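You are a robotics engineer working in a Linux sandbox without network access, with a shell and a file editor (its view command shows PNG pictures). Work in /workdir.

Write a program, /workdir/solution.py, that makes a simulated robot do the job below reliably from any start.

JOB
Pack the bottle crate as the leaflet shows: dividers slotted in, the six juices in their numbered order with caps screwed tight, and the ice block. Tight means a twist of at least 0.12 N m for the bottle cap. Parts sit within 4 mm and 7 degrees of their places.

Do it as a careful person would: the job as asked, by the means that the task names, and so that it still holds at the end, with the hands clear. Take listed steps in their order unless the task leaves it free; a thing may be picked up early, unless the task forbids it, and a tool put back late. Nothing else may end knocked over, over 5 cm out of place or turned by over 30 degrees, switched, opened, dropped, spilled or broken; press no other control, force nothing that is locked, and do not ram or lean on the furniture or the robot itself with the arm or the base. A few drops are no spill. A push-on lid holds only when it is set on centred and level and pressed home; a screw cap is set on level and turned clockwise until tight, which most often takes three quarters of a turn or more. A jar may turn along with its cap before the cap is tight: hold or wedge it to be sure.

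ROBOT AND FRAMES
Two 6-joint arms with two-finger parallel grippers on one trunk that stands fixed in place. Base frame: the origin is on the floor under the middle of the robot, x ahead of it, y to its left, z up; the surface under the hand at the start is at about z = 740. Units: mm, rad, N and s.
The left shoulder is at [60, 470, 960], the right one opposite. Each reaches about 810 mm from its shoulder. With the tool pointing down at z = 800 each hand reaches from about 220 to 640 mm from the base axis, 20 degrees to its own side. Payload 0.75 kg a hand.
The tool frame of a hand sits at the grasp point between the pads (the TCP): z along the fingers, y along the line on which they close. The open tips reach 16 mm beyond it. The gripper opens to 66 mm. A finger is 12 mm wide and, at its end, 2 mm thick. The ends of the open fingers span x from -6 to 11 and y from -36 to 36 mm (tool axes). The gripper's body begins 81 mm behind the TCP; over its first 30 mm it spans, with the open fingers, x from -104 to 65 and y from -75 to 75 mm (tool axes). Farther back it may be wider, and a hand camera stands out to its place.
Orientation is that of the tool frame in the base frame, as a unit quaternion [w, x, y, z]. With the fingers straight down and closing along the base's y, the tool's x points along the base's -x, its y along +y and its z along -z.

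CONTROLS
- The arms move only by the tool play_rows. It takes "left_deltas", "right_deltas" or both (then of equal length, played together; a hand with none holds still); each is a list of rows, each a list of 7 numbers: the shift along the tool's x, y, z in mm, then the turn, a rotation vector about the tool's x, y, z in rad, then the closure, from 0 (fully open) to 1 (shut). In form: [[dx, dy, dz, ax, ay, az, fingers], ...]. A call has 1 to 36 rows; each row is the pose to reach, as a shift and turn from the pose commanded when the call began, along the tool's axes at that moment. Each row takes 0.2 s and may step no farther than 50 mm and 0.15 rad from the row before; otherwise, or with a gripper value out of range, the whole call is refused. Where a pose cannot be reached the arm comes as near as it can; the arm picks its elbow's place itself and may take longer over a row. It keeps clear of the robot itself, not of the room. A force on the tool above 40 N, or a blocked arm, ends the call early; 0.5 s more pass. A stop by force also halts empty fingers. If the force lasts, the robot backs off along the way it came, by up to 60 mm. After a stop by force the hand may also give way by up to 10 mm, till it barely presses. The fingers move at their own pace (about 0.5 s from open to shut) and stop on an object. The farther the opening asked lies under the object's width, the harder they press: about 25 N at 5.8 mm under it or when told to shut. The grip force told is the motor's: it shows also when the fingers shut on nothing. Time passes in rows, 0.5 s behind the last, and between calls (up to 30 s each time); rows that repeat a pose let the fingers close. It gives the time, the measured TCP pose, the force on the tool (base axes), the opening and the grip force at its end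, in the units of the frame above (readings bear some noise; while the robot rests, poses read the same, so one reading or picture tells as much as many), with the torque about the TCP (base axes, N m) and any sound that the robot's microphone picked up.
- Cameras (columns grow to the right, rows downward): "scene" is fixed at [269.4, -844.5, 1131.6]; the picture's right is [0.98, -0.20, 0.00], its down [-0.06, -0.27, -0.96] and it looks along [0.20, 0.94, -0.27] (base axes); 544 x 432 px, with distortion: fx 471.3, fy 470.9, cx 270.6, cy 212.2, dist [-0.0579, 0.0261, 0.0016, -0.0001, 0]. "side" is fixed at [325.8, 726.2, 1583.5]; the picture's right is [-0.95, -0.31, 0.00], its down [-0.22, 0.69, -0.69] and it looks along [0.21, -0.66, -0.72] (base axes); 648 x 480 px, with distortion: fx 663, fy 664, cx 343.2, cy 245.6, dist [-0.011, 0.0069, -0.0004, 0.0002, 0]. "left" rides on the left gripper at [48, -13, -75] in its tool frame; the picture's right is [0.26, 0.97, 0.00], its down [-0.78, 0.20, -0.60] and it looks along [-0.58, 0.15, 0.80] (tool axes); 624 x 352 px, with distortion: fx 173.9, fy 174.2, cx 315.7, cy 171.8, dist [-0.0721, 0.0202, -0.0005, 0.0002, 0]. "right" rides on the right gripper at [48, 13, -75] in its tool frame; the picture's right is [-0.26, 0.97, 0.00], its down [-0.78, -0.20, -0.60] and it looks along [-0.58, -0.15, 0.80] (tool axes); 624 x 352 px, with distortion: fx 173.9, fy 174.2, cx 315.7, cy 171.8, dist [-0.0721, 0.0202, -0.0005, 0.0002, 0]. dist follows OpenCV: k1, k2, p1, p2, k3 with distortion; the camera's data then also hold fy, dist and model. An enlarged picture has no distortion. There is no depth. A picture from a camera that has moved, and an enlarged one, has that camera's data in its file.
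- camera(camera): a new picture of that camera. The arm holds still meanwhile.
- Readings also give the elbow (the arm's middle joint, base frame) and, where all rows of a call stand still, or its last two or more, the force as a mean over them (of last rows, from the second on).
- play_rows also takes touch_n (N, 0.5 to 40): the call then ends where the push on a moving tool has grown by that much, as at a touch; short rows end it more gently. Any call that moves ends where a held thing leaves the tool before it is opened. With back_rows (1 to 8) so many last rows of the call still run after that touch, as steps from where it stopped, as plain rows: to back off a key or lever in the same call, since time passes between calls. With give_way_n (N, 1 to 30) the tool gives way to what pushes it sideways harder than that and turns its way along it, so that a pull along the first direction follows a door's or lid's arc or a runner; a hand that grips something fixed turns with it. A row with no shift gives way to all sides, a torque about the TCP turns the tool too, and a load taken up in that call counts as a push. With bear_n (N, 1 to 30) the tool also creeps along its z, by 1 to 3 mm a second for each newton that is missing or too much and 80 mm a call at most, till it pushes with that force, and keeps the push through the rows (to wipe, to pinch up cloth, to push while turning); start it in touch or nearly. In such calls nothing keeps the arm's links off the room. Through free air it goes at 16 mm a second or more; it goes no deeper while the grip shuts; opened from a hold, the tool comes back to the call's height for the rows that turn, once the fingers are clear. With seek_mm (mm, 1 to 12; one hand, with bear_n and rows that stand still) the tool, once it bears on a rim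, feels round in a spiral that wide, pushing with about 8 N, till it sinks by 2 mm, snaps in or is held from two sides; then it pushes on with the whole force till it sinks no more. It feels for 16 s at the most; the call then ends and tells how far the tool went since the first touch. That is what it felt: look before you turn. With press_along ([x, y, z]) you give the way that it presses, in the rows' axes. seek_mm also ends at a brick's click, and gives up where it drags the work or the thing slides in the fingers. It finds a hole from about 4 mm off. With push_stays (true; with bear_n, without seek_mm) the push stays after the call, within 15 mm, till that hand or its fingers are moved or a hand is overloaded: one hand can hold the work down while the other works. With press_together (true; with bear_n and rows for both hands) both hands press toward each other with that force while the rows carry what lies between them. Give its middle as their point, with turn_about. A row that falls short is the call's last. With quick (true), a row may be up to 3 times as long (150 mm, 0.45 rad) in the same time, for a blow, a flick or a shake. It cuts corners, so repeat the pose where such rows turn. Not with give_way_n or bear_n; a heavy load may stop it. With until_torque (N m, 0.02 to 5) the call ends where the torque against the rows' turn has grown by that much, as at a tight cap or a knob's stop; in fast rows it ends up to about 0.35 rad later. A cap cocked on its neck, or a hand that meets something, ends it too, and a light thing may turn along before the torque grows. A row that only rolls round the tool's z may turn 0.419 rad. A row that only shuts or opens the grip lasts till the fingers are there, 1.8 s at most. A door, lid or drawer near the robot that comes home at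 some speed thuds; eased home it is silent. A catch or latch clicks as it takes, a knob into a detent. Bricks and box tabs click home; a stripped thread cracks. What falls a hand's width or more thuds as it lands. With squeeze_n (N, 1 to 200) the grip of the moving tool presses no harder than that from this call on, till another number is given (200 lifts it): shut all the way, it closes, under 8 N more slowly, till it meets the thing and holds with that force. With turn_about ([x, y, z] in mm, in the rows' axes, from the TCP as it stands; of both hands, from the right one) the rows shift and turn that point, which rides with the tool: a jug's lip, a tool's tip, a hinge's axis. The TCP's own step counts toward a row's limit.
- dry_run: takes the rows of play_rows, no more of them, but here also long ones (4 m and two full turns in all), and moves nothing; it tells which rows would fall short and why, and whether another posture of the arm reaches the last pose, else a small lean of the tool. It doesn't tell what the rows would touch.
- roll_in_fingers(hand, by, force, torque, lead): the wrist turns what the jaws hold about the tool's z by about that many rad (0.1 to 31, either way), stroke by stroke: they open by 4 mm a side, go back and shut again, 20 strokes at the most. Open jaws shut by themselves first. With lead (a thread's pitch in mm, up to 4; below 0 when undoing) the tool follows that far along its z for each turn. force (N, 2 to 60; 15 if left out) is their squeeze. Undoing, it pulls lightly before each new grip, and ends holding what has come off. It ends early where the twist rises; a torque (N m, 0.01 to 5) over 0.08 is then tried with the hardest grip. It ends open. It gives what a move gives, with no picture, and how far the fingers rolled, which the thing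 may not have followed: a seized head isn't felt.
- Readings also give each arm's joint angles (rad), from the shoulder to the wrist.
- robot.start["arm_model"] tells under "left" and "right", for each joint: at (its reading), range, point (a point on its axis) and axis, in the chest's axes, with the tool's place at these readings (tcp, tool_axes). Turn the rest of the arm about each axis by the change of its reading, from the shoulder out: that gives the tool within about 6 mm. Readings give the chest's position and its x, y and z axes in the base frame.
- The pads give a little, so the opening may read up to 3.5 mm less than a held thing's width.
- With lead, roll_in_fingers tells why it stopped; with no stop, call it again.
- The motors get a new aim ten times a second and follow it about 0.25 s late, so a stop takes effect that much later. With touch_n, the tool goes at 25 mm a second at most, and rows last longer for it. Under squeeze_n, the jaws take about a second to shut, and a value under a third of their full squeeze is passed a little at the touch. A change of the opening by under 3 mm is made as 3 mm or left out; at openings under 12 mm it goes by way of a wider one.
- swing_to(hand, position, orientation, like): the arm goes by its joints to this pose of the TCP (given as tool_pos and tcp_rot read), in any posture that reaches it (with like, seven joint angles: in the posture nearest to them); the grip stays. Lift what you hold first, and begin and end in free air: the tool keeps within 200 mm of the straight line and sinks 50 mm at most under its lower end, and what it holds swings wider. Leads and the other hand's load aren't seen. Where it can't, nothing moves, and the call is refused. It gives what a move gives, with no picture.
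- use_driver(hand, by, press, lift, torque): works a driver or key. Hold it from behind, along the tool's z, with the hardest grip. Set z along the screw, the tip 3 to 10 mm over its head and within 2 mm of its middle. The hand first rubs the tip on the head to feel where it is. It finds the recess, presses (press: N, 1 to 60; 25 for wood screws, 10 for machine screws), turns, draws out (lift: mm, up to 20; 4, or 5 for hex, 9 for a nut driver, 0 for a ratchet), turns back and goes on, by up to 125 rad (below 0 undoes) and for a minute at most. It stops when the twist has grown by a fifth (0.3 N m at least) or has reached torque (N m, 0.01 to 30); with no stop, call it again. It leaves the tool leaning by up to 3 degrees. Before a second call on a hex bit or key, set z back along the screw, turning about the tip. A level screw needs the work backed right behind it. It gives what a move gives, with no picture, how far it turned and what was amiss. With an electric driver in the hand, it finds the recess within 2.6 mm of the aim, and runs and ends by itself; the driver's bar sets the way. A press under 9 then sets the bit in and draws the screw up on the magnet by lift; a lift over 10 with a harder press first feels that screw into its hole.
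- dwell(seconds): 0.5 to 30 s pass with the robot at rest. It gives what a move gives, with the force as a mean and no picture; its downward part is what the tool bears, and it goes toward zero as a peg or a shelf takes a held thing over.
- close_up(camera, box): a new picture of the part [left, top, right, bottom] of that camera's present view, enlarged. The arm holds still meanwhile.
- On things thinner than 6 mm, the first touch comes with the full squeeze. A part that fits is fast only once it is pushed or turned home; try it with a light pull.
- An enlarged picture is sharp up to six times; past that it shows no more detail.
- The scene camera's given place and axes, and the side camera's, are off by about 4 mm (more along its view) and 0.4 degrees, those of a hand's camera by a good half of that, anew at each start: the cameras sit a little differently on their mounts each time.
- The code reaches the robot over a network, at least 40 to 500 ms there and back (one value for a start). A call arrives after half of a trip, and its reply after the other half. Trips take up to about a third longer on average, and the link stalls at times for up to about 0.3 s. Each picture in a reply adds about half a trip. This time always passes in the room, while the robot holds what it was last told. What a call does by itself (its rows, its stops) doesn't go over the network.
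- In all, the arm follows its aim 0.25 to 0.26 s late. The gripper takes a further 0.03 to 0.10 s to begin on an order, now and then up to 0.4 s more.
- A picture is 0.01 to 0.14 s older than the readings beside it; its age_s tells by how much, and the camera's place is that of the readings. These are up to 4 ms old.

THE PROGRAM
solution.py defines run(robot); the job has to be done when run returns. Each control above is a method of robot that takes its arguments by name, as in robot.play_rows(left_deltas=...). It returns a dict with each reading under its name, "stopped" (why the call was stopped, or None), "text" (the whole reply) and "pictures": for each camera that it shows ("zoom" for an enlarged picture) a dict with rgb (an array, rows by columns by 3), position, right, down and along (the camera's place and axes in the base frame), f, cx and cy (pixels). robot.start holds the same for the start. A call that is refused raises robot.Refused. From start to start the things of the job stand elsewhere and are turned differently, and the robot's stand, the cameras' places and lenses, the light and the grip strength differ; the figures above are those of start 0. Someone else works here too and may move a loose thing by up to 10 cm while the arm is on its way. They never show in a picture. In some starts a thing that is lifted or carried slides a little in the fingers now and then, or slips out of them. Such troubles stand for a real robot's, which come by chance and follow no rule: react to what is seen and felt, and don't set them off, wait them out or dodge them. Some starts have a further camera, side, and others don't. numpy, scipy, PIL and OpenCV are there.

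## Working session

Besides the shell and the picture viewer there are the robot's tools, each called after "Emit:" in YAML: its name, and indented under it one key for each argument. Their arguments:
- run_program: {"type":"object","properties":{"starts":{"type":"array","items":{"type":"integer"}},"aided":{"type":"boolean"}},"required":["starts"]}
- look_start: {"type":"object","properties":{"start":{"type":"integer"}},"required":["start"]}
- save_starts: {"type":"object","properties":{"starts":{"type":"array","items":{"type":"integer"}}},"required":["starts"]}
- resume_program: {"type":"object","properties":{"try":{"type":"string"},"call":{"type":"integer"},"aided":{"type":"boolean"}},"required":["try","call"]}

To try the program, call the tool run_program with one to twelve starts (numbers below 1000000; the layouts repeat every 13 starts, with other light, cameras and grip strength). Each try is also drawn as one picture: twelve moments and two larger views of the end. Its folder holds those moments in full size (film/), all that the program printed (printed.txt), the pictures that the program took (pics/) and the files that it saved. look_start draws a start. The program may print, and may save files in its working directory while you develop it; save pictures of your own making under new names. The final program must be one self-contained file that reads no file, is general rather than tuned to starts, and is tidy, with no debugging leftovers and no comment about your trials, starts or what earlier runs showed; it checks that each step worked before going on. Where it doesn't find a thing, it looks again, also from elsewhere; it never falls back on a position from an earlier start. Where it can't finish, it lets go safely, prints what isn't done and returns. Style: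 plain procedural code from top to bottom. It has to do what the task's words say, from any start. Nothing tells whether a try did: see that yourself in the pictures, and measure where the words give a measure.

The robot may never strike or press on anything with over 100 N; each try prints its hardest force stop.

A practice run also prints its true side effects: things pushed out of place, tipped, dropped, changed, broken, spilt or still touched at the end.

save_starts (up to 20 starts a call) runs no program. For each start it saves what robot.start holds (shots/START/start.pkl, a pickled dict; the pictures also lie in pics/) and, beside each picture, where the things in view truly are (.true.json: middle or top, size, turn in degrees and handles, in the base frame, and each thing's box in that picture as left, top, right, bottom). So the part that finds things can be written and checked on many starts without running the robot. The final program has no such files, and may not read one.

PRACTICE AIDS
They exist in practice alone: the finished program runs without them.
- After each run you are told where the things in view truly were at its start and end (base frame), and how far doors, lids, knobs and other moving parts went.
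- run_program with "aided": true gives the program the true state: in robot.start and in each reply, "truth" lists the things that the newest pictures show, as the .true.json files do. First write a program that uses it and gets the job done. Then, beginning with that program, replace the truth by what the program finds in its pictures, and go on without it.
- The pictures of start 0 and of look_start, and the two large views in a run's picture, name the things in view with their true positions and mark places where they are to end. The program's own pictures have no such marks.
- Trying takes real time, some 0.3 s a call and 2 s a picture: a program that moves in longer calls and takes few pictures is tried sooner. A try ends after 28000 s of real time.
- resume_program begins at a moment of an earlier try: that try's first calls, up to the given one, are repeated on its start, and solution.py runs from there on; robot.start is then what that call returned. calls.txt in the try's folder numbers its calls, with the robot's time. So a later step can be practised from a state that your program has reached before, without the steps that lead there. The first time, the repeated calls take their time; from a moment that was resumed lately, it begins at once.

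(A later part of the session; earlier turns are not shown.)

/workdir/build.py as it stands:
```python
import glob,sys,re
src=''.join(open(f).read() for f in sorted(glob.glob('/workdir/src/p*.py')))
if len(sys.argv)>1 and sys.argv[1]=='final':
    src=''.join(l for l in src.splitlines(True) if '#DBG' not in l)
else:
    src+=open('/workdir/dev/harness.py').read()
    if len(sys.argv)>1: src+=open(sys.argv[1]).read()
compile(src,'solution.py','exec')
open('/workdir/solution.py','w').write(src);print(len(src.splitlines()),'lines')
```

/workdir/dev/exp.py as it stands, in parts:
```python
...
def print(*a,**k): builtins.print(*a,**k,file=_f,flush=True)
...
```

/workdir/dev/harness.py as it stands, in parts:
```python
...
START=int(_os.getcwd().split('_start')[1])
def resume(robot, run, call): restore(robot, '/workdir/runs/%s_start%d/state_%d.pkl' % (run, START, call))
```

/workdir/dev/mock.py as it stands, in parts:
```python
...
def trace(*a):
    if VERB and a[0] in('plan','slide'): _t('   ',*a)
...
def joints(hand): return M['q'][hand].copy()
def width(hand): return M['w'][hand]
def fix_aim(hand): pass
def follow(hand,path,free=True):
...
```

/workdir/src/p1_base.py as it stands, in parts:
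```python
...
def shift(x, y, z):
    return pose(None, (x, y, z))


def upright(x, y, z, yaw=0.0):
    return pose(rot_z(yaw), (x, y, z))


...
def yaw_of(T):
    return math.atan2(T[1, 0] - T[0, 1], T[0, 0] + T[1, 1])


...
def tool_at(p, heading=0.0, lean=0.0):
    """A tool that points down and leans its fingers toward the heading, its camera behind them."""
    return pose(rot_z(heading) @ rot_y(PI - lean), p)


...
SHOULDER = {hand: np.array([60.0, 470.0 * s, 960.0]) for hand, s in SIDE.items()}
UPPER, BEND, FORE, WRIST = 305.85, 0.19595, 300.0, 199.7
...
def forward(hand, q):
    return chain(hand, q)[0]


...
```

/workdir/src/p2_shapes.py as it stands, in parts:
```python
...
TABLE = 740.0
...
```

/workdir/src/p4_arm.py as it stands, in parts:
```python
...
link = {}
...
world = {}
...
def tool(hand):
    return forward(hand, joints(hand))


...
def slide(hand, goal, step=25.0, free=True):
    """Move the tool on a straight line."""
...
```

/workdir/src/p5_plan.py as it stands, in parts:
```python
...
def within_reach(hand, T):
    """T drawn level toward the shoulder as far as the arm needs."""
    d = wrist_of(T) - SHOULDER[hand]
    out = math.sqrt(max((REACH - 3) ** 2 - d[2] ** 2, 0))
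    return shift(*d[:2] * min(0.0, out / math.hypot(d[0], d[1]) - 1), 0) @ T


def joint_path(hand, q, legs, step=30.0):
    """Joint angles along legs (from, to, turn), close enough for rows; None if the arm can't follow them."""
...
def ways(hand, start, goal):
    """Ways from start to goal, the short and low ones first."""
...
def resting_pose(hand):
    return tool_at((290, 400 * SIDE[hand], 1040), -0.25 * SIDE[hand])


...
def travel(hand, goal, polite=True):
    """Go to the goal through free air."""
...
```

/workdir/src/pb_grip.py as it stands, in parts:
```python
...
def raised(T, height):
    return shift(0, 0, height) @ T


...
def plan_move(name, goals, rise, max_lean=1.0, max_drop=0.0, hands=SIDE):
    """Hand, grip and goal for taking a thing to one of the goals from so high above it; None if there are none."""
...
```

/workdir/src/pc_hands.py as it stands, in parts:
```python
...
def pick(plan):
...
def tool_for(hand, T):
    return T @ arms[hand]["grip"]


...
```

```bash
cd /workdir && cat src/p6_calibrate.py src/p7_find.py src/p8_survey.py
```

```text
# ---------------------------------------------------------------- calibrating the arms

OFFSET_SLACK = np.array([0.02, 0.015, 0.015, 0.05, 0.03, 0.05])
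MOUNT_SLACK = np.array([0.4, 0.4, 0.4, 0.005, 0.005, 0.005])


def new_thing(name, kind, T, slack=STANDING):
    return dict(name=name, kind=kind, T=T, slack=slack, score=0.0, count=0)


def measure_mount(hand):
    """Place the camera on its hand by the outline of the open fingers."""
    view = dict(zoom(hand, (215, 100, 415, 212)), T=MOUNT[hand], hands=[], slack=(3, 3, 3, 0.005, 0.005, 0.005))
    fingers = dict(new_thing("fingers", "fingers", np.eye(4), FIXED), edges=finger_edges())
    fit([view], [fingers], reaches=(40, 30, 20, 14, 10, 6, 4, 3))
    if fingers["score"] > 0.75:
        arms[hand].update(mount=view["T"], measured_mount=view["T"])
    return fingers["score"] > 0.75


def sight_crate(view, guesses):
    """The crate as one view of uncertain pose shows it, or None."""
    best = None
    for T in guesses:
        for reaches in ((14, 12, 10, 8, 6, 4, 3, 2.5, 2.5), (6, 5, 4, 3, 2.5, 2.5)):
            trial, crate = dict(view, slack=UNCALIBRATED), new_thing("crate", "crate", T, FIXED)
            fit([trial], [crate], reaches=reaches)
            crate.update(hand=view["hand"], read=view["read"], seen=inv(trial["T"]) @ crate["T"], merit=crate["score"] * crate["count"] ** 0.2)
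            if crate["score"] > 0.5 and crate["count"] > 200 and (best is None or crate["merit"] > best["merit"]):
                best = crate
    return best


def search_crate(view, guess, radius, yaws):
    found = sweep([view], new_thing("crate", "crate", guess), radius, yaws, step=5.0, blur=3)
    return sight_crate(view, [T @ upright(0, 0, 0, half_turn) for T in found for half_turn in (0, PI)])


def calibrate(sightings):
    """Set the joint offsets and mounts that make all sightings of the crate agree; gives the crate's pose."""
    first = camera_pose(sightings[0]["hand"], sightings[0]["read"] + arms[sightings[0]["hand"]]["offset"]) @ sightings[0]["seen"]

    def unpack(x):
        found = {hand: (x[k:k + 6] * OFFSET_SLACK, nudge(arms[hand].get("measured_mount", MOUNT[hand]), x[k + 6:k + 12] * MOUNT_SLACK, np.array([0, 0, TIP])))
                 for hand, k in zip(SIDE, (0, 12))}
        return found, upright(first[0, 3] + 40 * x[24], first[1, 3] + 40 * x[25], TABLE, yaw_of(first) + 0.3 * x[26])

    def misfits(x):
        found, crate = unpack(x)
        out = []
        for s in sightings:
            offset, mount = found[s["hand"]]
            D = inv(crate) @ forward(s["hand"], s["read"] + offset) @ mount @ s["seen"]
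            turn = rotvec(D)
            turn = rotvec(D @ upright(0, 0, 0, PI)) if abs(turn[2]) > PI / 2 else turn
            out.append(np.r_[apply(D, (0, 0, 50)) - (0, 0, 50), turn / 0.0045])
        return np.array(out)

    x, weight = np.zeros(27), np.ones((len(sightings), 1))
    for _ in range(10):
        r = misfits(x)
        J = np.array([(weight * (misfits(x + d) - r)).ravel() / 1e-3 for d in 1e-3 * np.eye(27)]).T
        x -= np.linalg.solve(J.T @ J + np.eye(27), J.T @ (weight * r).ravel() + x)
        r = np.linalg.norm(misfits(x), axis=1, keepdims=True)
        weight = 1 / np.sqrt(1 + (r / 4) ** 2)
    found, crate = unpack(x)
    for s, misfit in zip(sightings, r.ravel()):
        s["misfit"] = misfit
    for hand, (offset, mount) in found.items():
        arms[hand].update(offset=offset, mount=mount)
    turned = sum(np.sign(math.cos(yaw_of(inv(crate) @ camera_pose(s["hand"], s["read"]) @ s["seen"]))) for s in sightings)
    return crate @ upright(0, 0, 0, PI * (turned < 0))


def refresh(view):
    view["T"] = view["believed"] = camera_pose(view["hand"], view["read"] + arms[view["hand"]]["offset"])


# ---------------------------------------------------------------- finding things
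# Colours are hue (degrees), saturation and brightness, all relative to the grey of the table.

COLOURS = {"bottle 1": (72, 150, 0.22, 1, 0.4, 9), "bottle 2": (41, 62, 0.4, 1, 0.75, 9), "bottle 3": (14, 31, 0.5, 1, 0.85, 9),
           "bottle 4": (-22, 9, 0.35, 1, 0.4, 9), "bottle 5": (245, 300, 0.22, 1, 0.3, 9), "bottle 6": (30, 72, 0.055, 0.32, 0.7, 9),
           "ice": (198, 230, 0.36, 1, 0.6, 9), "cap": (-40, 320, 0, 0.42, 0, 0.6), "rack": (14, 36, 0.38, 0.9, 0.2, 0.72),
           "crate": (24, 43, 0.25, 0.85, 0.35, 9)}
DIVIDERS = ["long", "short b", "short a"]
BOTTLES = [f"bottle {n}" for n in CELLS]
CAPS = [f"cap {n}" for n in CELLS]


def ring(radius, heights, n=8):
    return np.array([(radius * math.cos(a), radius * math.sin(a), z) for z in heights for a in np.arange(n) * 2 * PI / n])


# Where a thing's colour is to be seen, where it is not, how far off its best vote may lie, and the turns to try.
PROBES = {"bottle": (np.vstack([ring(16, (12, 34), 6), ring(20, (94,))]), ring(46, (0,)), 12, np.arange(0, 90, 15)),
          "cap": (np.vstack([ring(11, (6, 15), 6), ring(0, (15,), 1)]), ring(33, (0, 16)), 8, [0]),
          "ice": (np.vstack([ring(4, (12, 45, 78), 3), ring(28, (20, 70))]), ring(95, (0,)), 40, np.arange(0, 180, 7.5)),
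          "rack": (np.vstack([ring(40, (25, 55)), ring(15, (40,), 4)]), ring(115, (0,), 12), 40, np.arange(0, 360, 7.5)),
          "crate": (np.vstack([ring(50, (10, 60)), ring(75, (35,))]), ring(160, (0,), 12), 70, np.arange(0, 180, 6))}
SURE = {"bottle": 0.33, "ice": 0.5, "rack": 0.5, "cap": 0.6}
RACK_PARTS = [("rack", np.eye(4))] + [(name.split()[0], shift(0, y, 6)) for name, y in RACK_SLOTS.items()]


def table_grid(middle=(510, 20), half=(310, 540), step=6):
    x, y = np.meshgrid(*(np.arange(m - h, m + h + 1, step, dtype=np.float32) for m, h in zip(middle, half)), indexing="ij")
    return np.c_[x.ravel(), y.ravel(), np.full(x.size, TABLE)]


def colours(view):
    """Hue, saturation and brightness of each pixel; brightness is -1 where a hand hides the view."""
    if "colours" not in view:
        h, w = view["rgb"].shape[:2]
        rays = np.dstack([*((g - c) / view["f"] for g, c in zip(np.meshgrid(np.arange(2, w, 5), np.arange(2, h, 5)), view["c"])),
                          np.ones((len(range(2, h, 5)), len(range(2, w, 5))))])
        covered = np.any([hidden(400 * rays.reshape(-1, 3), np.zeros(3), T, blocks, -1.0) for T, blocks in view["hands"]], axis=0)
        covered = cv2.resize(covered.reshape(rays.shape[:2]).astype(np.uint8), (w, h), interpolation=cv2.INTER_NEAREST) > 0
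        soft = cv2.GaussianBlur(view["rgb"], (0, 0), 1.2).astype(np.float32) + 1
        u, Y = pixels(view, table_grid((440, 0), (220, 380), 8))
        x, y = u[in_frame(view, u, Y)].T.astype(int)
        table = soft[y, x][~covered[y, x]]
        if len(table) > 100:
            tint = table.min(1) / table.max(1)
            arms[view["hand"]]["grey"] = np.median(table[(tint >= np.quantile(tint, 0.4)) & (tint <= np.quantile(tint, 0.95))], 0)
        hsv = cv2.cvtColor(soft / arms[view["hand"]].get("grey", np.float32([140, 132, 120])), cv2.COLOR_RGB2HSV)
        hsv[..., 0] = (hsv[..., 0] + 40) % 360 - 40
        hsv[covered, 2] = -1
        view["colours"] = hsv
    return view["colours"]


def colour_votes(views, name, grid, points):
    """For each place of the grid, the share of the points round it that shows the thing's colour."""
    limits = np.array(COLOURS.get(name, COLOURS["cap"]), np.float32)
    hits, seen = np.zeros((2, len(grid)))
    for view in views:
        hsv = colours(view)
        found = np.pad((1 + cv2.inRange(hsv, limits[::2], limits[1::2]) // 255) * (hsv[..., 2] >= 0), 1)[grid_pixels(view, grid, points)]
        hits += np.count_nonzero(found == 2, axis=1)
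        seen += np.count_nonzero(found, axis=1)
    return hits / (seen + 0.4 * len(points))


def likely_places(views, name, grid, count, taken=()):
    """The places on the table that have most of the thing's colour, with their votes."""
    inside, outside, radius, _ = PROBES[name.split()[0]]
    votes = colour_votes(views, name, grid, inside)
    grid, votes = grid[votes > 0.12], votes[votes > 0.12]
    if not len(grid):
        return []
    votes -= 0.7 * colour_votes(views, name, grid, outside)
    for thing in taken:
        blocks = SOLIDS[thing["kind"]]
        votes[(np.abs(apply(inv(thing["T"]), grid)[:, :2]) < blocks[:, 1, :2].max(0) + 6).all(1)] = 0
    places = []
    while len(places) < count and votes.max() > 0.1:
        best = votes.argmax()
        places.append((grid[best], votes[best]))
        votes[np.linalg.norm(grid - grid[best], axis=1) < max(25, radius)] = 0
    return places


def views_of(views, T, most=4):
    """Copies of the nearest views that show this place."""
    P = apply(T, ring(20, (0, 60)))
    shown = [(unhidden(view, P, []).mean() / norm(view["T"][:3, 3] - T[:3, 3]), i) for i, view in enumerate(views)]
    for view in views:
        gradients(view)
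    return [dict(views[i]) for share, i in sorted(shown, reverse=True)[:most] if share > 0]


def candidates(views, name, grid, count):
    """Things fitted to the likeliest places, the best first."""
    kind, found, others = name.split()[0], [], others_than(name)
    _, _, radius, yaws = PROBES[kind]
    parts = RACK_PARTS if kind == "rack" else None
    for view in views:
        edge_maps(view, 2)
    for place, vote in likely_places(views, name, grid, count, others):
        near = views_of(views, shift(*place))
        for T in sweep(near, new_thing(name, kind, shift(*place)), radius, np.radians(yaws), others, 3.0, keep=2, parts=parts):
            thing = new_thing(name, kind, T)
            if parts:
                thing["edges"] = np.vstack([(SHARP_EDGES[k].reshape(-1, 2, 3) + [offset[:3, 3], (0, 0, 0)]).reshape(-1, 6) for k, offset in parts])
            fit([dict(view) for view in near], [thing], others + [dict(kind=k, T=T @ offset) for k, offset in (parts or [])[1:]], (6, 5, 4, 3, 2.5, 2.5))
            thing.pop("edges", None)
            found.append(dict(thing, vote=vote, merit=thing["score"] ** 2 * min(1, thing["count"] / 100) ** 0.3 * vote ** 0.5))
        if kind != "cap" and max(thing["merit"] for thing in found) > SURE[kind]:
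            break
    return sorted(found, key=lambda thing: -thing["merit"])


# ---------------------------------------------------------------- the first look round

STATIONS = ((360, 90, -0.3, 0.0), (610, 90, -0.5, 0.45), (610, 330, -0.1, 0.3), (360, 330, 0.0, 0.0))


def survey_views(turn=0.0):
    """Pictures of the whole table, from four stations on each side."""
    views = []
    for hand, s in SIDE.items():
        for x, y, heading, lean in STATIONS:
            travel(hand, within_reach(hand, looking_at(hand, (x, y * s, TABLE), heading * s + turn, lean, 400)))
            if "measured_mount" not in arms[hand]:
                measure_mount(hand)
            views.append(zoom(hand, (123, 0, 507, 216)))
    return views


def level(T, z=TABLE):
    return upright(T[0, 3], T[1, 3], z, yaw_of(T))


def first_sight_of_crate(views):
    for place, _ in likely_places(views, "crate", table_grid(), 4):
        for view in views_of(views, shift(*place), 3):
            sighting = search_crate(view, shift(*place), 70, np.radians(PROBES["crate"][3]))
            if sighting and sighting["score"] > 0.75:
                return sighting
    return None


def calibration_poses(hand, crate, count=5):
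    """Poses high over the table that show the crate, with joint angles as unlike as can be."""
    middle = apply(crate, (0, 0, 45))
    outward = math.atan2(*(middle - SHOULDER[hand])[1::-1])
    poses = [looking_at(hand, middle, outward + turn, lean, distance, roll) for distance in (290, 350) for turn in (0, -0.5, 0.5)
             for lean in (0.0, 0.25, 0.5, 0.75) for roll in (0, -0.7, 0.7, -1.4, 1.4)]
    found = [(T, inverse(hand, T, REACH - 8)) for T in poses]
    found = [(T, q) for T, q in found if q is not None and q[4] > 0.45 and (coarse_arm(hand, q) @ (0, 0, 1, -1)).min() > TABLE + 165]
    chosen = found[:1]
    while len(chosen) < min(count, len(found)):
        chosen.append(max(found, key=lambda item: min(norm((item[1] - q) * (2, 1, 1, 1.5, 1, 0.6)) for _, q in chosen)))
    return [T for T, _ in sorted(chosen, key=lambda item: item[1][5])]


def calibrate_on_crate(first):
    """Show the crate to each hand from several sides and work out where the arms truly are."""
    sightings, views = [first], []
    crate = calibrate(sightings)
    for hand in SIDE:
        for T in calibration_poses(hand, crate):
            travel(hand, T)
            known = sum(s["hand"] == hand for s in sightings)
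            views.append(zoom_on(hand, corners(dict(kind="crate", T=crate)), 12 if known > 1 else 40))
            sighting = search_crate(views[-1], crate, 15 if known > 1 else 60, np.radians([-6, -3, 0, 3, 6]))
            if sighting:
                sightings.append(sighting)
                crate = calibrate(sightings)
        travel(hand, resting_pose(hand))
    for view in views:
        refresh(view)
    sightings = [s for s in (sight_crate(view, [crate, crate @ upright(0, 0, 0, PI)]) for view in views) if s]
    if any(sum(s["hand"] == hand for s in sightings) < 3 for hand in SIDE):
        raise Trouble("the crate was not seen well enough")
    world["crate"] = new_thing("crate", "crate", calibrate(sightings))
    trace("sightings", [(s["hand"][0], round(s["score"], 2), round(float(s["misfit"]), 1)) for s in sightings], [arms[h]["offset"] * 1000 for h in SIDE])  #DBG


def find_dividers(views):
    for name, y in RACK_SLOTS.items():
        world[name] = new_thing(name, name.split()[0], world["rack"]["T"] @ shift(0, y, 6))
    fit(views_of(views, world["rack"]["T"]), [world[name] for name in RACK_SLOTS], others_than(), (4, 3, 2.5))
    for name, y in RACK_SLOTS.items():
        world[name].update(base="rack", seat=shift((inv(world["rack"]["T"]) @ world[name]["T"])[0, 3], y, 6))


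def find_all(views):
    """Enter into the world whatever is missing from it and can be seen."""
    for name in BOTTLES[:5] + ["ice", "rack"] + BOTTLES[5:]:
        if name not in world:
            found = candidates(views, name, table_grid(), 6)
            if found and found[0]["merit"] > 0.55 * SURE[found[0]["kind"]]:
                world[name] = found[0]
                if name == "rack":
                    find_dividers(views)
    missing = [name for name in CAPS if name not in world]
    for cap in candidates(views, "cap", table_grid(), 12) if missing else []:
        if missing and cap["merit"] > 0.6 * SURE["cap"] and gap_to_things(moved_balls(cap["T"], np.array([[0, 0, 8.0, 0]])), others_than()) > 8:
            name = missing.pop(0)
            world[name] = dict(cap, name=name)
    return [name for name in BOTTLES + CAPS + ["ice", "rack"] if name not in world]


def find_rest(views):
    """Find what is missing from the world; if these views don't show it, look from elsewhere."""
    for turn in (0.5, -0.5, None):
        missing = find_all(views)
        if not missing or turn is None:
            break
        views = survey_views(turn)
    keep("survey", (views, world))  #DBG
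    trace("found", [(n, t["T"][:2, 3].round().tolist(), round(t.get("merit", 0), 2)) for n, t in world.items() if not t.get("base")])  #DBG
    if missing:
        raise Trouble("not found: " + ", ".join(missing))


def look_round():
    views = survey_views()
    first = first_sight_of_crate(views) or first_sight_of_crate(survey_views(0.5))
    if not first:
        raise Trouble("the crate was not found")
    calibrate_on_crate(first)
    for view in views:
        refresh(view)
    find_rest(views)
```

```bash
cd /workdir && cat src/pa_look.py dev/harness.py dev/t9.py dev/t5.py; tail -30 runs/036_start2/printed.txt | cut -c1-260
```

```text
# ---------------------------------------------------------------- looking closely
# A close look places things as the looking hand sees them, so that hand's own errors drop out.

NEARLY_STANDING = (6, 6, 3, 0.01, 0.01, 0.1)
GOOD = {"crate": 0.6, "rack": 0.45, "long": 0.5, "short": 0.5, "bottle": 0.5, "cap": 0.6, "ice": 0.6}


def gone(name):
    return Trouble(f"the {name} is not where it was last seen")


def put_down(name, T):
    """Note a thing's pose; what sits in it or on it goes along."""
    world[name]["T"] = T
    for other in world.values():
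        if other.get("base") == name:
            put_down(other["name"], T @ other["seat"])


def best_fit(views, thing, guesses, others, schedules=((12, 9, 6, 4, 3, 2.5), (5, 4, 3, 2.5))):
    """The best of the fits from several guesses; the views stay as they are."""
    best = None
    for T in guesses:
        for reaches in schedules:
            trial = dict(thing, T=T)
            fit([dict(view) for view in views], [trial], others, reaches)
            if best is None or trial["score"] > best["score"]:
                best = trial
            if best["score"] > 0.93:
                return best
    return best


def fixed_view(hand, points, margin):
    view = dict(zoom_on(hand, points, margin), slack=FIXED)
    gradients(view)
    return view


def held_things():
    for hand, arm in arms.items():
        if arm["held"]:
            world[arm["held"]]["T"] = tool(hand) @ inv(arm["grip"])
    return [world[arm["held"]] for arm in arms.values() if arm["held"]]


def in_the_way(name):
    return others_than(name) + held_things()


def refind(view, name, radius=10.0):
    """A standing thing near its last place, as this view shows it; None if it is not there."""
    start, others = level(world[name]["T"], TABLE + FLOOR * ("base" in world[name])), in_the_way(name)
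    thing = dict(world[name], T=start, slack=NEARLY_STANDING)
    turns = [0] if thing["kind"] == "cap" else [-6, 0, 6] if thing["kind"] == "bottle" else [-3, 0, 3]
    guesses = [start] + sweep([view], thing, radius, np.radians(turns), others, 1.0, 3, 2)
    if name in DIVIDERS:
        guesses += [sweep([view], dict(thing, T=start @ pose(rot((lean, 0, 0)))), radius, [0], others, 1.0, 3, 1)[0] for lean in (-0.09, 0.09)]
    fits = [best_fit([view], thing, [T], others) for T in guesses]
    found = max(fits, key=lambda f: f["score"] - 2 * norm(f["T"][:3, 3] - start[:3, 3]) / max(f["count"], 30) * (name == "crate"))
    if name != "crate" or found["score"] < 0.7 or found["count"] < 60:  #DBG
        trace("refind", name, view["hand"], found["T"], found["score"], found["count"], "moved", found["T"][:3, 3] - thing["T"][:3, 3], truth_error(found))  #DBG
        show("refind " + name, [view], [found], others)  #DBG
    if found["score"] < GOOD[thing["kind"]]:
        return None
    return found if name == "crate" else dict(found, T=upright(*apply(found["T"], (0, 0, 20))[:2], found["T"][2, 3], yaw_of(found["T"])))


def look_at(hand, name):
    """Check from where the hand is that the thing still stands in its place."""
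    view = fixed_view(hand, corners(world[name]), 22)
    found = refind(view, name) or refind(view, name, 20.0)
    if found:
        put_down(name, found["T"])
    return found is not None


def view_poses(hand, point, distances, leans):
    """Free poses from which the hand's camera sees the point."""
    outward = math.atan2(*(point - SHOULDER[hand])[1::-1])
    things, fingers = in_the_way(None), finger_balls(OPENING)
    for distance in distances:
        for lean in leans:
            for turn in (0, -0.4, 0.4, -0.8, 0.8, -1.2, 1.2):
                T = looking_at(hand, point, outward + turn, lean, distance)
                q = inverse(hand, T, REACH - 5)
                if q is not None and q[4] > 0.35 and clearance(hand, q, fingers, things) > 25 and arm_balls(hand, q, fingers)[:, 2].min() > TABLE + 110:
                    yield T, q


def sight_of(hand, q, points):
    """The share of the points that the hand's camera would see at these joint angles."""
    T = camera_pose(hand, q)
    view = dict(rgb=np.empty((216, 384, 0)), f=174.0, c=np.array([192.0, 172.0]), T=T,
                hands=[(inv(arms[hand]["mount"]), finger_blocks(OPENING)), hand_blocks(OTHER[hand], T)])
    return unhidden(view, points, in_the_way(None)).mean()


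def watch(hand, points):
    """Bring this hand to where it sees the points and the crate from the side while the other hand works there."""
    busy = coarse_arm(OTHER[hand], joints(OTHER[hand]))
    busy = np.vstack([busy, busy - (0, 0, 70, 0), np.append(apply(tool(OTHER[hand]), (0, 0, -115)), 125)])
    outline_of_crate = apply(world["crate"]["T"], SHARP_EDGES["crate"][::6, :3])
    middle = (2 * points.mean(0) + world["crate"]["T"][:3, 3]) / 3

    def worth(q):
        return (sight_of(hand, q, points) * min(1.0, 5 * sight_of(hand, q, outline_of_crate)) ** 2
                - 2 * (gap_between_arms(coarse_arm(hand, q), busy) < 25))

    if width(hand) < OPENING - 3:
        set_fingers(hand, OPENING)
    ranked = sorted(((worth(q), T) for T, q in view_poses(hand, middle, (290, 350, 410), (1.05, 0.85))), key=lambda item: -item[0])
    near = norm(camera_pose(hand, joints(hand))[:3, 3] - middle) < 450 and tilt_of(tool(hand)) < PI - 0.7
    if near and worth(joints(hand)) > 0.75 * max([0.1] + [share for share, _ in ranked[:1]]):
        return True
    for share, T in ranked[:6]:
        path = share > 0.05 and find_way(hand, joints(hand), T, finger_balls(OPENING), in_the_way(None))
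        if path and all(gap_between_arms(coarse_arm(hand, q), busy) > 10 for q in path[1:]):
            travel(hand, T, polite=False)
            return True
    return False


def look_into_crate(hand, points):
    """This hand's view of the points and the crate and, where it can be had, the other hand's."""
    watched = watch(OTHER[hand], points)
    views = [fixed_view(hand, np.vstack([points, corners(world["crate"])[1::2]]), 10)]
    own = refind(views[0], "crate")
    if own:
        put_down("crate", own["T"])
    if watched:
        side = fixed_view(OTHER[hand], np.vstack([points, corners(world["crate"])]), 10)
        seen = refind(side, "crate")
        if seen and seen["count"] * seen["score"] > 65:
            views.append(dict(side, T=world["crate"]["T"] @ inv(seen["T"]) @ side["T"], slack=(2, 2, 2, 0.005, 0.005, 0.005)))
    if not own and len(views) < 2:
        raise gone("crate")
    return views


def fit_held(hand, views):
    """The held thing as the views show it, allowing for some sliding in the fingers."""
    held, hold = dict(world[arms[hand]["held"]], slack=LOOSE), views[0]["T"] @ inv(arms[hand]["mount"])
    slips = [(0, 0, 0, 0, 0, 0), (0, 0, 5, 0, 0, 0), (0, 0, -5, 0, 0, 0), (4, 0, 0, 0, 0, 0), (-4, 0, 0, 0, 0, 0), (0, 0, 0, 0, 0.09, 0), (0, 0, 0, 0, -0.09, 0)]
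    guesses = [hold @ nudge(inv(arms[hand]["grip"]), np.array(step), np.array([FINGER_X, 0, PAD])) for step in slips]
    free = best_fit(views, held, guesses, others_than())
    if held["kind"] != "cap":
        return free
    untilted = best_fit(views, dict(held, slack=(2, 2, 2, 0.001, 0.001, 0.01)), guesses[:5], others_than())
    return free if free["score"] > untilted["score"] + 0.15 else untilted


def fit_standing(views, name, turns=(0.0,)):
    """A bottle that stands on the crate's floor, as the views show it."""
    seat = upright(*CELLS[BOTTLES.index(name) + 1], FLOOR)
    guesses = [world["crate"]["T"] @ seat @ upright(0, 0, 0, turn) for turn in turns]
    return best_fit(views, dict(world[name], slack=(2, 2, 0.5, 0.01, 0.01, 0.1)), guesses, in_the_way(name), ((6, 5, 4, 3, 2.5),))


def refine_together(views, things):
    """Fit the things and the crate to all views at once; notes where the crate is."""
    crate = dict(world["crate"], slack=(2, 2, 1, 0.005, 0.005, 0.02))
    fit(views, [crate] + things, in_the_way(None), (4, 3, 2.5, 2.5))
    put_down("crate", crate["T"])
    show("fit " + things[0]["name"], views, [crate] + things, in_the_way(None))  #DBG


def still_holds(hand):
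    return width(hand) > 0.5 * THICKNESS[world[arms[hand]["held"]]["kind"]] - 1


def measure_held(hand, over_crate=False, bottle=None):
    """See how the thing sits in the fingers and where the crate, and a bottle in it, lie under it."""
    arm = arms[hand]
    if not still_holds(hand):
        raise Trouble(f"the {arm['held']} slipped out of the fingers")
    points = apply(held_things()[0]["T"], THING_BALLS[held_things()[0]["kind"]][::3, :3])
    if bottle:
        points = np.vstack([points, apply(world[bottle]["T"], NECK_TOP[::2, :3])])
    views = look_into_crate(hand, points) if over_crate else [fixed_view(hand, points, 10)]
    things = [fit_held(hand, views)] + ([fit_standing(views, bottle)] if bottle else [])
    if over_crate:
        refine_together(views, things)
    held, hold = things[0], views[0]["T"] @ inv(arm["mount"])
    trace("held", held["name"], [round(t["score"], 2) for t in things], len(views), "in hand", (inv(hold) @ held["T"] @ arm["grip"])[:3, 3],  #DBG
          rotvec(inv(hold) @ held["T"] @ arm["grip"]) / DEG, *[truth_error(t) for t in things])  #DBG
    if held["score"] < 0.8 * GOOD[held["kind"]]:
        keep("held", (views, things, in_the_way(None), hold))  #DBG
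        return False
    arm["grip"] = inv(held["T"]) @ hold
    if bottle and things[1]["score"] > 0.8 * GOOD["bottle"]:
        world[bottle].update(T=things[1]["T"], seat=inv(world["crate"]["T"]) @ things[1]["T"])
    return True


def find_near(views, name):
    """The crate or the rack with all that it holds, at or round its last place."""
    start, near = level(world[name]["T"]), views_of(views, world[name]["T"])
    parts = [(thing["kind"], inv(start) @ thing["T"]) for thing in world.values() if name in (thing["name"], thing.get("base"))]
    fits = []
    for T in [start] + sweep(near, dict(world[name], T=start), 120, np.radians(np.arange(-45, 46, 5)), step=4.0, parts=parts):
        put_down(name, T)
        fits.append(dict(world[name], slack=STANDING))
        fit([dict(view) for view in near], fits[-1:], in_the_way(name), (8, 6, 5, 4, 3, 2.5, 2.5))
    best = max(fits, key=lambda found: found["score"] * min(found["count"], 200) ** 0.2 * (1.1 if found is fits[0] else 1))
    trace("find near", name, best["T"], [(round(f["score"], 2), f["count"]) for f in fits], truth_error(best))  #DBG
    put_down(name, level(best["T"]) if best["score"] > GOOD[name] else start)
    return best["score"] > GOOD[name]


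def look_again():
    """Forget where the loose things stood, and find them and their holders anew."""
    views = survey_views()
    for name in [thing["name"] for thing in others_than() if is_loose(thing)]:
        del world[name]
    if not find_near(views, "crate"):
        raise gone("crate")
    if "rack" in world:
        find_near(views, "rack")
    find_rest(views)




# ================= development harness
import pickle as _pk, time as _tm, traceback as _tb, os as _os, json as _js
np.set_printoptions(precision=1, suppress=True, linewidth=200)
_out = open('out.txt', 'w')
_S = dict(n=0, truth=None, pics=0)
def _fmt(a):
    if isinstance(a, float): return '%.2f' % a
    if isinstance(a, np.ndarray) and a.shape == (4, 4): return '<%.1f %.1f %.1f y%.1f t%.1f>' % (*a[:3, 3], yaw_of(a) / DEG, min(tilt_of(a), PI - tilt_of(a)) / DEG)
    return str(a)
def trace(*a):
    print('#%d t%.0f c%.0f' % (_S['n'], link.get('now', {}).get('t', 0), _tm.process_time()), *[_fmt(x) for x in a], file=_out, flush=True)
class _Proxy:
    def __init__(s, r): s._r = r; s.start = r.start; s.Refused = r.Refused
    def __getattr__(s, k):
        f = getattr(s._r, k)
        def g(**kw):
            _S['n'] += 1
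            r = f(**kw)
            if r.get('truth'): _S['truth'] = r['truth']
            if r.get('stopped'): trace('STOPPED', k, r['stopped'])
            for key in r:
                if 'sound' in key: trace('SOUND', r[key])
            return r
        return g
def checkpoint(tag):
    _pk.dump(dict(arms=arms, world=world, link={k: v for k, v in link.items() if k not in ('robot', 'now', 'views', 'lenses')}), open('state_%d.pkl' % _S['n'], 'wb'))
    trace('CHECKPOINT', tag)
def restore(robot, path):
    d = _pk.load(open(path, 'rb')); arms.update(d['arms']); [a.setdefault('evidence', np.tile([[10.0, 0, 10], [0, 10, 10]], (6, 1, 1))) for a in arms.values()]; world.clear(); world.update(d['world']); link.update(d['link']); link.update(robot=robot, now=robot.start)
    _S['n'] = int(path.split('_')[-1][:-4])
    link['lenses'] = _pk.load(open('/workdir/shots/%d/start.pkl' % (int(path.split('_start')[1].split('/')[0]) % 20), 'rb'))['pictures']
def draw(view, things, others=()):
    img = (255 * (view['rgb'] / 255.) ** 0.7).astype(np.uint8)
    oo = [t for t in things if t['kind'] in SOLIDS] + [o for o in others if all(o.get('name') != t.get('name') for t in things)]
    for t in things:
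        e = seen_edges(view, t, oo)
        if len(e):
            for x, y in project_edges(view, t['T'], e)[2].round().astype(int): img[y, x] = (0, 255, 0) if t['kind'] in ('crate', 'rack', 'cap') else (255, 0, 255)
    return img
def show(tag, views, things, others=()):
    _S['pics'] += 1
    ims = [draw(v, things, others) for v in views]; h = max(i.shape[0] for i in ims)
    cv2.imwrite('o%03d_%d_%s.jpg' % (_S['pics'], _S['n'], tag.replace(' ', '')), np.hstack([np.pad(i, ((0, h - i.shape[0]), (0, 0), (0, 0))) for i in ims])[..., ::-1], [1, 92])
def keep(tag, obj):
    def slim(o):
        if isinstance(o, dict): return {k: slim(v) for k, v in o.items() if k not in ('gradients', 'colours') and not isinstance(k, tuple)}
        if isinstance(o, (list, tuple)): return type(o)(slim(v) for v in o)
        return o
    _pk.dump(slim(obj), open('k_%d_%s.pkl' % (_S['n'], tag.replace(' ', '')), 'wb'))
_KIND = {'bottle crate': 'crate', 'long divider': 'long', 'short divider': 'short', 'ice block': 'ice', 'juice bottle': 'bottle', 'bottle cap': 'cap'}
def truth_error(thing):
    L = _S['truth'] or []
    L = [t for t in (L['things'] if isinstance(L, dict) else L) if _KIND.get(t['name']) == thing['kind']]
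    if not L: return ''
    c = apply(thing['T'], (0, 0, HEIGHT[thing['kind']] / 2)); t = min(L, key=lambda t: norm(c - t['centre']))
    return 'TRUE %s y%s t%s err %s %.1f' % (t['centre'], t['yaw'], t['tilt'], c - t['centre'], wrap(yaw_of(thing['T']) / DEG - t['yaw'], 90 if thing['kind'] == 'bottle' else 180))
_REC = []
def record(*a):
    import sys
    _REC.append((_S['n'], [sys._getframe(k).f_code.co_name for k in (2, 3, 4)], arms[a[0]]['held'], link['now'][a[0] + '_contact_force']) + a)
_run = run
def run(robot):
    robot = _Proxy(robot); _S['truth'] = robot.start.get('truth')
    try:
        dev_run(robot)
    except Exception:
        trace('EXC', _tb.format_exc()); print('EXC', _tb.format_exc()[-300:])
    trace('END'); _pk.dump(_REC, open('rec.pkl', 'wb'))
def dev_run(robot): _run(robot)
START=int(_os.getcwd().split('_start')[1])
def resume(robot, run, call): restore(robot, '/workdir/runs/%s_start%d/state_%d.pkl' % (run, START, call))
def dev_run(robot):
    resume(robot,'021',{2:441,4:379}[START])
    pack("ice", SEATS["ice"][0])
    finish()
def dev_run(robot):
    resume(robot,'021',{2:441,4:379}[START])
    pack_crate()
    for hand in SIDE: travel(hand, resting_pose(hand))
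EXC in travel
    raise Trouble(f"the {hand} arm was held up on its way: {stopped}")
<run_path>.Trouble: the right arm was held up on its way: stopped in row 4 (right hand): the force on the tool passed its limit at 40 N (the readings are from after the stop); the commanded pose is now the measured one
```

```bash
cd /workdir && cut -c1-240 runs/036_start2/out.txt | head -30; tail -12 runs/036_start2/calls.txt | cut -c1-300; ls runs/036_start2; python3 - <<'E'
import pickle,numpy as np
np.set_printoptions(precision=3,suppress=True,linewidth=200)
exec(open('src/p1_base.py').read())
R=pickle.load(open('runs/036_start2/rec.pkl','rb'))
for r in R[-5:]:
    n,names,held,force,hand,before,q,cmd,lead,sag,fr,got,off,free=r
    print(n,names,held,force)
    print('  from',forward(hand,before)[:3,3].round(1),'want',forward(hand,q)[:3,3].round(1),'got',forward(hand,got)[:3,3].round(1),'cmd',forward(hand,cmd+off)[:3,3].round(1))
    print('  q',q,'got',got,'lead',lead,'sag',sag,'fr',fr)
E
```

```text
#441 t660 c2 plan ice right lean 45.00 cost 3.89 drop 0.00 <450.0 -440.0 740.0 y94.1 t0.0> []
#443 t665 c2 refind ice right <643.9 -10.6 739.3 y93.0 t0.2> 0.96 180 moved [ 1.4  1.2 -0.7] TRUE [643.0, -13.0, 784.0] y93.0 t0 err [ 1.   2.5 -0.7] 0.0
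#445 t669 c2 at grip ice [ 0.2 -0.2  0.3] [ 0.1  0.  -0.2]
#446 t671 c2 shut ice 21.70 32.90
#448 t672 c2 STOPPED play_rows stopped in row 4 (right hand): the force on the tool passed its limit at 40 N (the readings are from after the stop); the commanded pose is now the measured one
#448 t674 c2 EXC Traceback (most recent call last):
  File "solution.py", line 2431, in run
    dev_run(robot)
    ~~~~~~~^^^^^^^
  File "solution.py", line 2440, in dev_run
    pack("ice", SEATS["ice"][0])
    ~~~~^^^^^^^^^^^^^^^^^^^^^^^^
  File "solution.py", line 2236, in pack
    put_in_crate(next((arm["plan"] for arm in arms.values() if arm["held"] == name), None) or take_for_crate(name, seat))
                                                                                              ~~~~~~~~~~~~~~^^^^^^^^^^^^
  File "solution.py", line 2227, in take_for_crate
    set_aside(name, users_of(name, world["crate"]["T"]), world["crate"]["T"])
    ~~~~~~~~~^^^^^^^^^^^^^^^^^^^^^^^^^^^^^^^^^^^^^^^^^^^^^^^^^^^^^^^^^^^^^^^^
  File "solution.py", line 1755, in set_aside
    set_down(plan["hand"], plan["goal"])
    ~~~~~~~~^^^^^^^^^^^^^^^^^^^^^^^^^^^^
  File "solution.py", line 1654, in set_down
    travel(hand, tool_for(hand, raised(goal, 25)))
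    ~~~~~~^^^^^^^^^^^^^^^^^^^^^^^^^^^^^^^^^^^^^^^^
  File "solution.py", line 909, in travel
    raise Trouble(f"the {hand} arm was held up on its way: {stopped}")
<run_path>.Trouble: the right arm was held up on its way: stopped in row 4 (right hand): the force on the tool passed its limit at 40 N (the readings are from after the stop); the commanded pose is now the measured one

#448 t674 c2 END
437 654.1 s play_rows
438 655.3 s play_rows
439 659.4 s play_rows
440 659.7 s close_up
441 660.3 s close_up
442 665.1 s play_rows
443 665.4 s close_up
444 667.5 s play_rows
445 669.1 s play_rows
446 670.8 s play_rows
447 672.4 s play_rows
448 674.3 s play_rows
calls.txt
film
film.png
o001_443_refindice.jpg
out.txt
pics
printed.txt
rec.pkl
solution.py
442 ['travel', 'approach', 'pick'] None [-6.2, -4.3, 1.7]
  from [ 485.3 -213.6  926.7] want [614.  -73.1 869.1] got [612.5 -72.9 870.1] cmd [618.  -70.3 882.5]
  q [ 0.54   0.862  1.048  0.554  0.557 -0.776] got [ 0.54   0.856  1.058  0.565  0.555 -0.79 ] lead [ 1.  1. -1. -1. -1.  1.] sag [0.    0.025 0.008 0.    0.002 0.   ] fr [0.002 0.015 0.006 0.003 0.003 0.003]
444 ['slide', 'approach', 'pick'] None [-8.5, -4.8, 0.7]
  from [612.5 -72.9 870.1] want [625.4 -56.5 850. ] got [624.5 -56.7 848.8] cmd [629.1 -53.3 861.7]
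  q [ 0.559  0.966  0.91   0.489  0.569 -0.686] got [ 0.561  0.963  0.921  0.491  0.559 -0.692] lead [ 1.  1. -1. -1.  1.  1.] sag [0.    0.021 0.012 0.    0.001 0.   ] fr [0.001 0.017 0.009 0.004 0.003 0.003]
445 ['slide', 'approach', 'pick'] None [-10.2, -6.1, 2.3]
  from [624.5 -56.7 848.8] want [642.  -34.5 822.5] got [642.2 -34.5 822.1] cmd [645.7 -31.2 835.2]
  q [ 0.576  1.161  0.615  0.41   0.652 -0.584] got [ 0.576  1.162  0.614  0.406  0.651 -0.584] lead [ 1.  1. -1. -1.  1.  1.] sag [0.    0.021 0.015 0.    0.001 0.   ] fr [0.001 0.018 0.01  0.004 0.004 0.004]
447 ['slide', 'carry', 'pick'] ice [13.1, 7.9, -4.5]
  from [641.6 -33.1 822.8] want [641.6 -33.1 852.8] got [643.9 -32.4 856.6] cmd [649.2 -29.6 897. ]
  q [ 0.579  1.127  0.578  0.37   0.722 -0.538] got [ 0.578  1.13   0.563  0.366  0.723 -0.535] lead [-0.826 -1.    -1.    -1.     1.     1.   ] sag [0.    0.024 0.017 0.    0.001 0.   ] fr [0.001 0.02  0.012 0.004 0.004 0.004]
448 ['travel', 'set_down', 'set_aside'] ice [-9.5, -4.9, -1.0]
  from [643.9 -32.4 856.6] want [ 451.6 -465.   847.8] got [619.6 -68.9 820.5] cmd [ 453.9 -466.   849.1]
  q [-0.325  0.521  1.785  0.743  1.293 -2.353] got [ 0.53   1.01   0.899  0.555  0.644 -0.822] lead [-1.  1.  1.  1. -1. -1.] sag [0.    0.016 0.009 0.    0.001 0.   ] fr [0.001 0.014 0.006 0.004 0.004 0.004]
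```

```bash
cd /workdir && cat > dev/t10.py <<'E'
def dev_run(robot):
    resume(robot,'021',{2:441,4:379}[START])
    hand='right'
    heading=0.55
    def at(span,z):
        w=SHOULDER[hand]+np.array([math.cos(heading),math.sin(heading),0])*math.sqrt(span**2-(z-960)**2)+(0,0,z-960)
        T=tool_at((0,0,0),heading,0.78)
        return shift(*(w+WRIST*T[:3,2]))@T
    travel('left',resting_pose('left'))
    travel(hand,at(500,1110))
    for span in (597,590):
        for step in (30,15,8):
            fix_aim(hand)
            s=slide(hand,at(span,1090),15); trace('out',span,s,link['now'][hand+'_contact_force'],joints(hand)[2])
            fix_aim(hand)
            s=slide(hand,at(span,1120),10); trace('up',span,s,link['now'][hand+'_contact_force'],joints(hand)[2],tool(hand))
            fix_aim(hand)
            s=slide(hand,at(span-100,1120),step); trace('in',span,step,s,link['now'][hand+'_contact_force'],joints(hand)[2],tool(hand))
E
python3 build.py dev/t10.py
```

```text
2455 lines
```

Emit:
resume_program:
  try: "021_start2"
  call: 441
  aided: true

```text
start 2: the program ran to its end; ended at 710 s after 20 calls; force stops 0; side effects: none; picture: runs/037_start2/film.png
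truly, at the start (base frame, mm): bottle crate middle [536.0, -14.0, 773.0], turned -95.0 degrees; long divider middle [697.0, -311.0, 775.0], turned -85.0 degrees; short divider middle [626.0, -318.0, 775.0], turned -85.0 degrees; short divider middle [662.0, -314.0, 775.0], turned -85.0 degrees; ice block middle [643.0, -13.0, 784.0], turned 93.0 degrees; juice bottle middle [398.0, 60.0, 804.0], turned -39.0 degrees; juice bottle middle [452.0, 237.0, 804.0], turned -104.0 degrees; juice bottle middle [272.0, 223.0, 804.0], turned -147.0 degrees; juice bottle middle [670.0, 170.0, 804.0], turned -76.0 degrees; juice bottle middle [550.0, 174.0, 804.0], turned 97.0 degrees; juice bottle middle [667.0, 91.0, 804.0], turned 104.0 degrees; bottle cap middle [507.0, -185.0, 748.0], turned -84.0 degrees; bottle cap middle [339.0, -266.0, 748.0], turned 26.0 degrees; bottle cap middle [423.0, -181.0, 748.0], turned -77.0 degrees; bottle cap middle [315.0, -148.0, 748.0], turned -50.0 degrees; bottle cap middle [362.0, -77.0, 748.0], turned -27.0 degrees
truly, at the end (base frame, mm): bottle crate middle [349.0, -39.0, 773.0], turned -52.0 degrees; long divider middle [339.0, -27.0, 775.0], turned -52.0 degrees; short divider middle [356.0, -48.0, 775.0], turned -142.0 degrees; short divider middle [321.0, -4.0, 775.0], turned -142.0 degrees; ice block middle [643.0, -13.0, 784.0], turned 93.0 degrees; juice bottle middle [283.0, -1.0, 810.0], turned -50.0 degrees; juice bottle middle [316.0, -43.0, 810.0], turned -141.0 degrees; juice bottle middle [351.0, -88.0, 810.0], turned 128.0 degrees; juice bottle middle [327.0, 35.0, 810.0], turned -141.0 degrees; juice bottle middle [363.0, -10.0, 810.0], turned 36.0 degrees; juice bottle middle [396.0, -52.0, 810.0], turned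 122.0 degrees; bottle cap middle [507.0, -185.0, 748.0], turned -84.0 degrees; bottle cap middle [339.0, -266.0, 748.0], turned 26.0 degrees; bottle cap middle [423.0, -181.0, 748.0], turned -77.0 degrees; bottle cap middle [315.0, -148.0, 748.0], turned -50.0 degrees; bottle cap middle [252.0, -220.0, 748.0], turned 67.0 degrees
```

```bash
cd /workdir && cut -c1-200 runs/037_start2/out.txt
```

```text
#444 t672 c1 out 597 None [-10.0, -6.2, -0.1] 0.56
#445 t673 c1 up 597 None [0.3, 0.8, -2.6] 0.52 <670.5 -95.4 982.6 y32.4 t45.0>
#446 t675 c1 in 597 30 None [7.6, 3.8, 0.0] 1.41 <582.3 -150.5 978.7 y31.2 t44.9>
#447 t677 c1 out 597 None [-9.4, -6.2, -0.5] 0.55
#448 t679 c1 up 597 None [8.6, 4.8, -0.3] 0.52 <670.3 -95.7 984.5 y31.8 t45.1>
#449 t681 c1 in 597 15 None [6.8, 3.7, 0.7] 1.41 <581.0 -150.0 976.8 y31.8 t44.5>
#450 t684 c1 out 597 None [-9.6, -5.8, -0.9] 0.53
#451 t686 c1 up 597 None [11.7, 6.9, -0.1] 0.51 <671.1 -96.7 984.1 y30.9 t44.9>
#452 t689 c1 in 597 8 None [6.8, 3.4, -0.6] 1.42 <580.7 -150.3 977.4 y32.0 t44.7>
#453 t692 c1 out 590 None [-9.5, -5.3, -0.6] 0.67
#454 t693 c1 up 590 None [0.5, 1.0, -2.6] 0.65 <664.4 -99.5 982.0 y31.1 t45.1>
#455 t695 c1 in 590 30 None [6.4, 4.3, -0.3] 1.45 <574.8 -153.4 978.2 y31.8 t44.6>
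#456 t698 c1 out 590 None [-10.5, -5.1, -0.5] 0.65
#457 t699 c1 up 590 None [1.2, 1.1, -2.6] 0.64 <664.3 -99.0 980.9 y31.6 t45.0>
#458 t702 c1 in 590 15 None [6.6, 3.4, -0.5] 1.45 <574.3 -154.8 978.5 y31.3 t44.7>
#459 t704 c1 out 590 None [-9.4, -6.5, -0.6] 0.65
#460 t706 c1 up 590 None [4.7, 3.1, -1.7] 0.65 <663.9 -100.5 982.6 y31.1 t44.9>
#461 t709 c1 in 590 8 None [7.7, 3.3, -0.6] 1.46 <574.4 -155.4 977.7 y31.4 t44.7>
#461 t709 c1 END
```

```bash
cd /workdir && ls runs/036_start2/film; python3 - <<'E'
import pickle,numpy as np,glob
np.set_printoptions(precision=3,suppress=True,linewidth=200)
src=''.join(open(f).read() for f in sorted(glob.glob('src/p*.py')))
exec(src)
R=pickle.load(open('runs/036_start2/rec.pkl','rb'))
n,names,held,force,hand,before,q,cmd,lead,sag,fr,got,off,free=R[-1]
A,B=forward(hand,before),forward(hand,q)
legs=next(ways(hand,A,B))
path=joint_path(hand,before,legs)
print(before)
for p in path[:8]: print(p,forward(hand,p)[:3,3].round(1))
print(got)
E
```

```text
00_660s.png
01_660s.png
02_660s.png
03_660s.png
04_660s.png
05_660s.png
06_674s.png
07_674s.png
08_674s.png
09_674s.png
10_674s.png
11_674s.png
[ 0.578  1.13   0.563  0.366  0.723 -0.535]
[ 0.542  0.995  0.834  0.512  0.634 -0.742] [632.6 -57.5 856.1]
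[ 0.503  0.904  1.015  0.65   0.602 -0.942] [621.2 -82.8 855.5]
[ 0.462  0.832  1.159  0.774  0.601 -1.131] [ 609.7 -108.3  855. ]
[ 0.417  0.771  1.278  0.875  0.621 -1.301] [ 598.  -134.1  854.4]
[ 0.37   0.72   1.38   0.95   0.654 -1.451] [ 586.2 -160.2  853.9]
[ 0.319  0.675  1.468  1.001  0.698 -1.581] [ 574.3 -186.5  853.3]
[ 0.265  0.637  1.545  1.031  0.748 -1.694] [ 562.3 -213.1  852.8]
[ 0.208  0.604  1.61   1.042  0.803 -1.793] [ 550.2 -239.9  852.2]
[ 0.53   1.01   0.899  0.555  0.644 -0.822]
```

View /workdir/runs/036_start2/film.png

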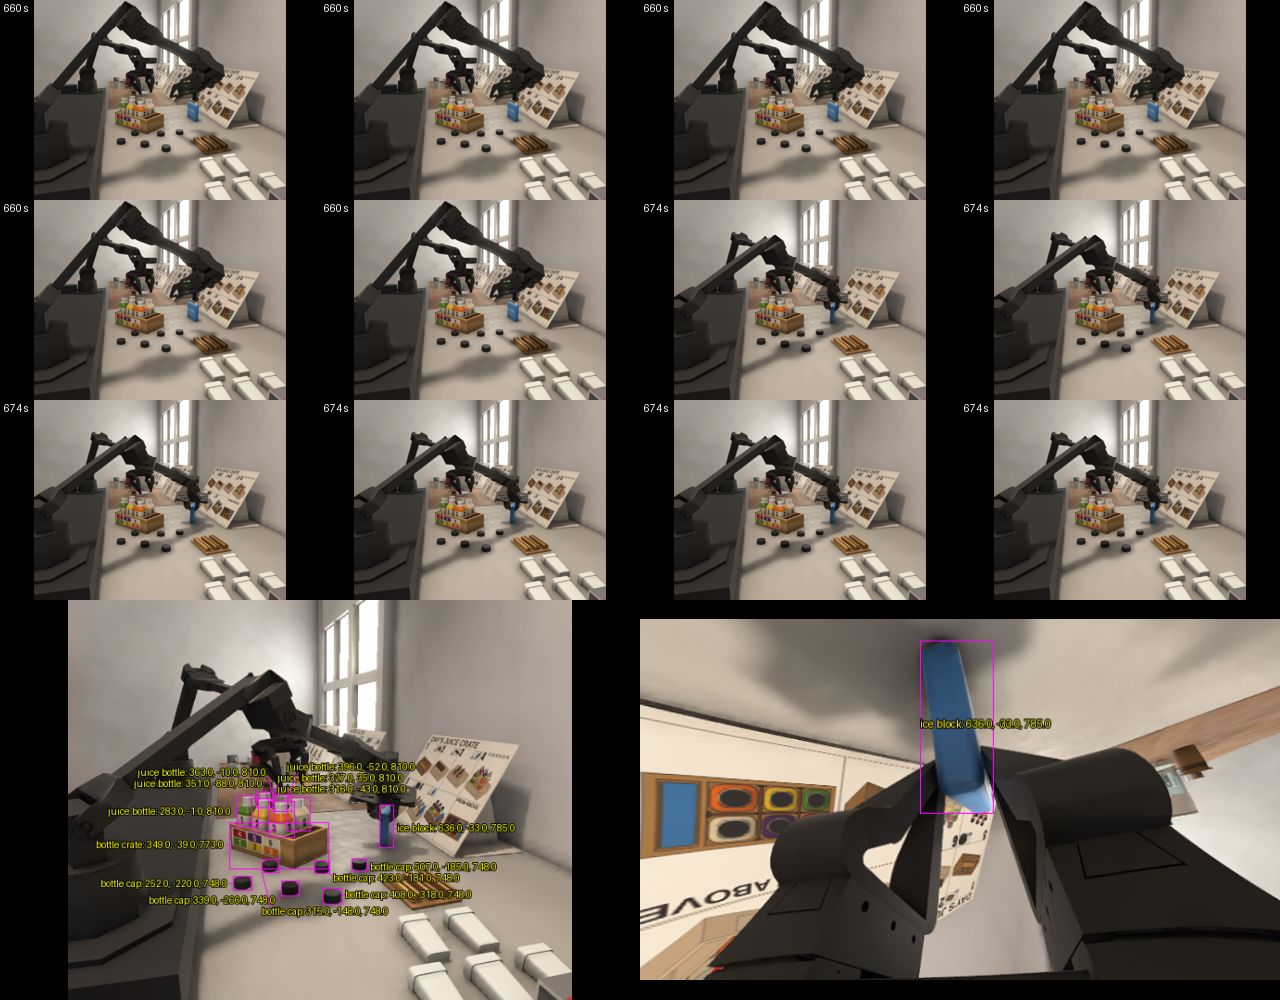

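```bash
cd /workdir && cat > dev/t10.py <<'E'
def dev_run(robot):
    resume(robot,'021',{2:441,4:379}[START])
    hand='right'
    plan=plan_move('ice',[upright(450,-440,TABLE,yaw_of(world['ice']['T'])+t) for t in np.radians(np.arange(0,360,45))],25)
    pick(plan)
    home=raised(tool(hand),-34)
    goal=tool_for(hand,raised(plan['goal'],25))
    for h in (80,60,45,34):
        fix_aim(hand)
        slide(hand,within_reach(hand,raised(home,max(h-30,15))),10)
        slide(hand,within_reach(hand,raised(home,h)),10)
        A=tool(hand); B=raised(goal,h-34)
        path=joint_path(hand,joints(hand),next(ways(hand,A,B)))[:5]
        s=follow(hand,path); trace('in',h,A,s,link['now'][hand+'_contact_force'],tool(hand),forward(hand,path[-1]),width(hand))
        if s: break
    fix_aim(hand)
    slide(hand,raised(tool(hand),40),10)
E
python3 build.py dev/t10.py
```

```text
2454 lines
```

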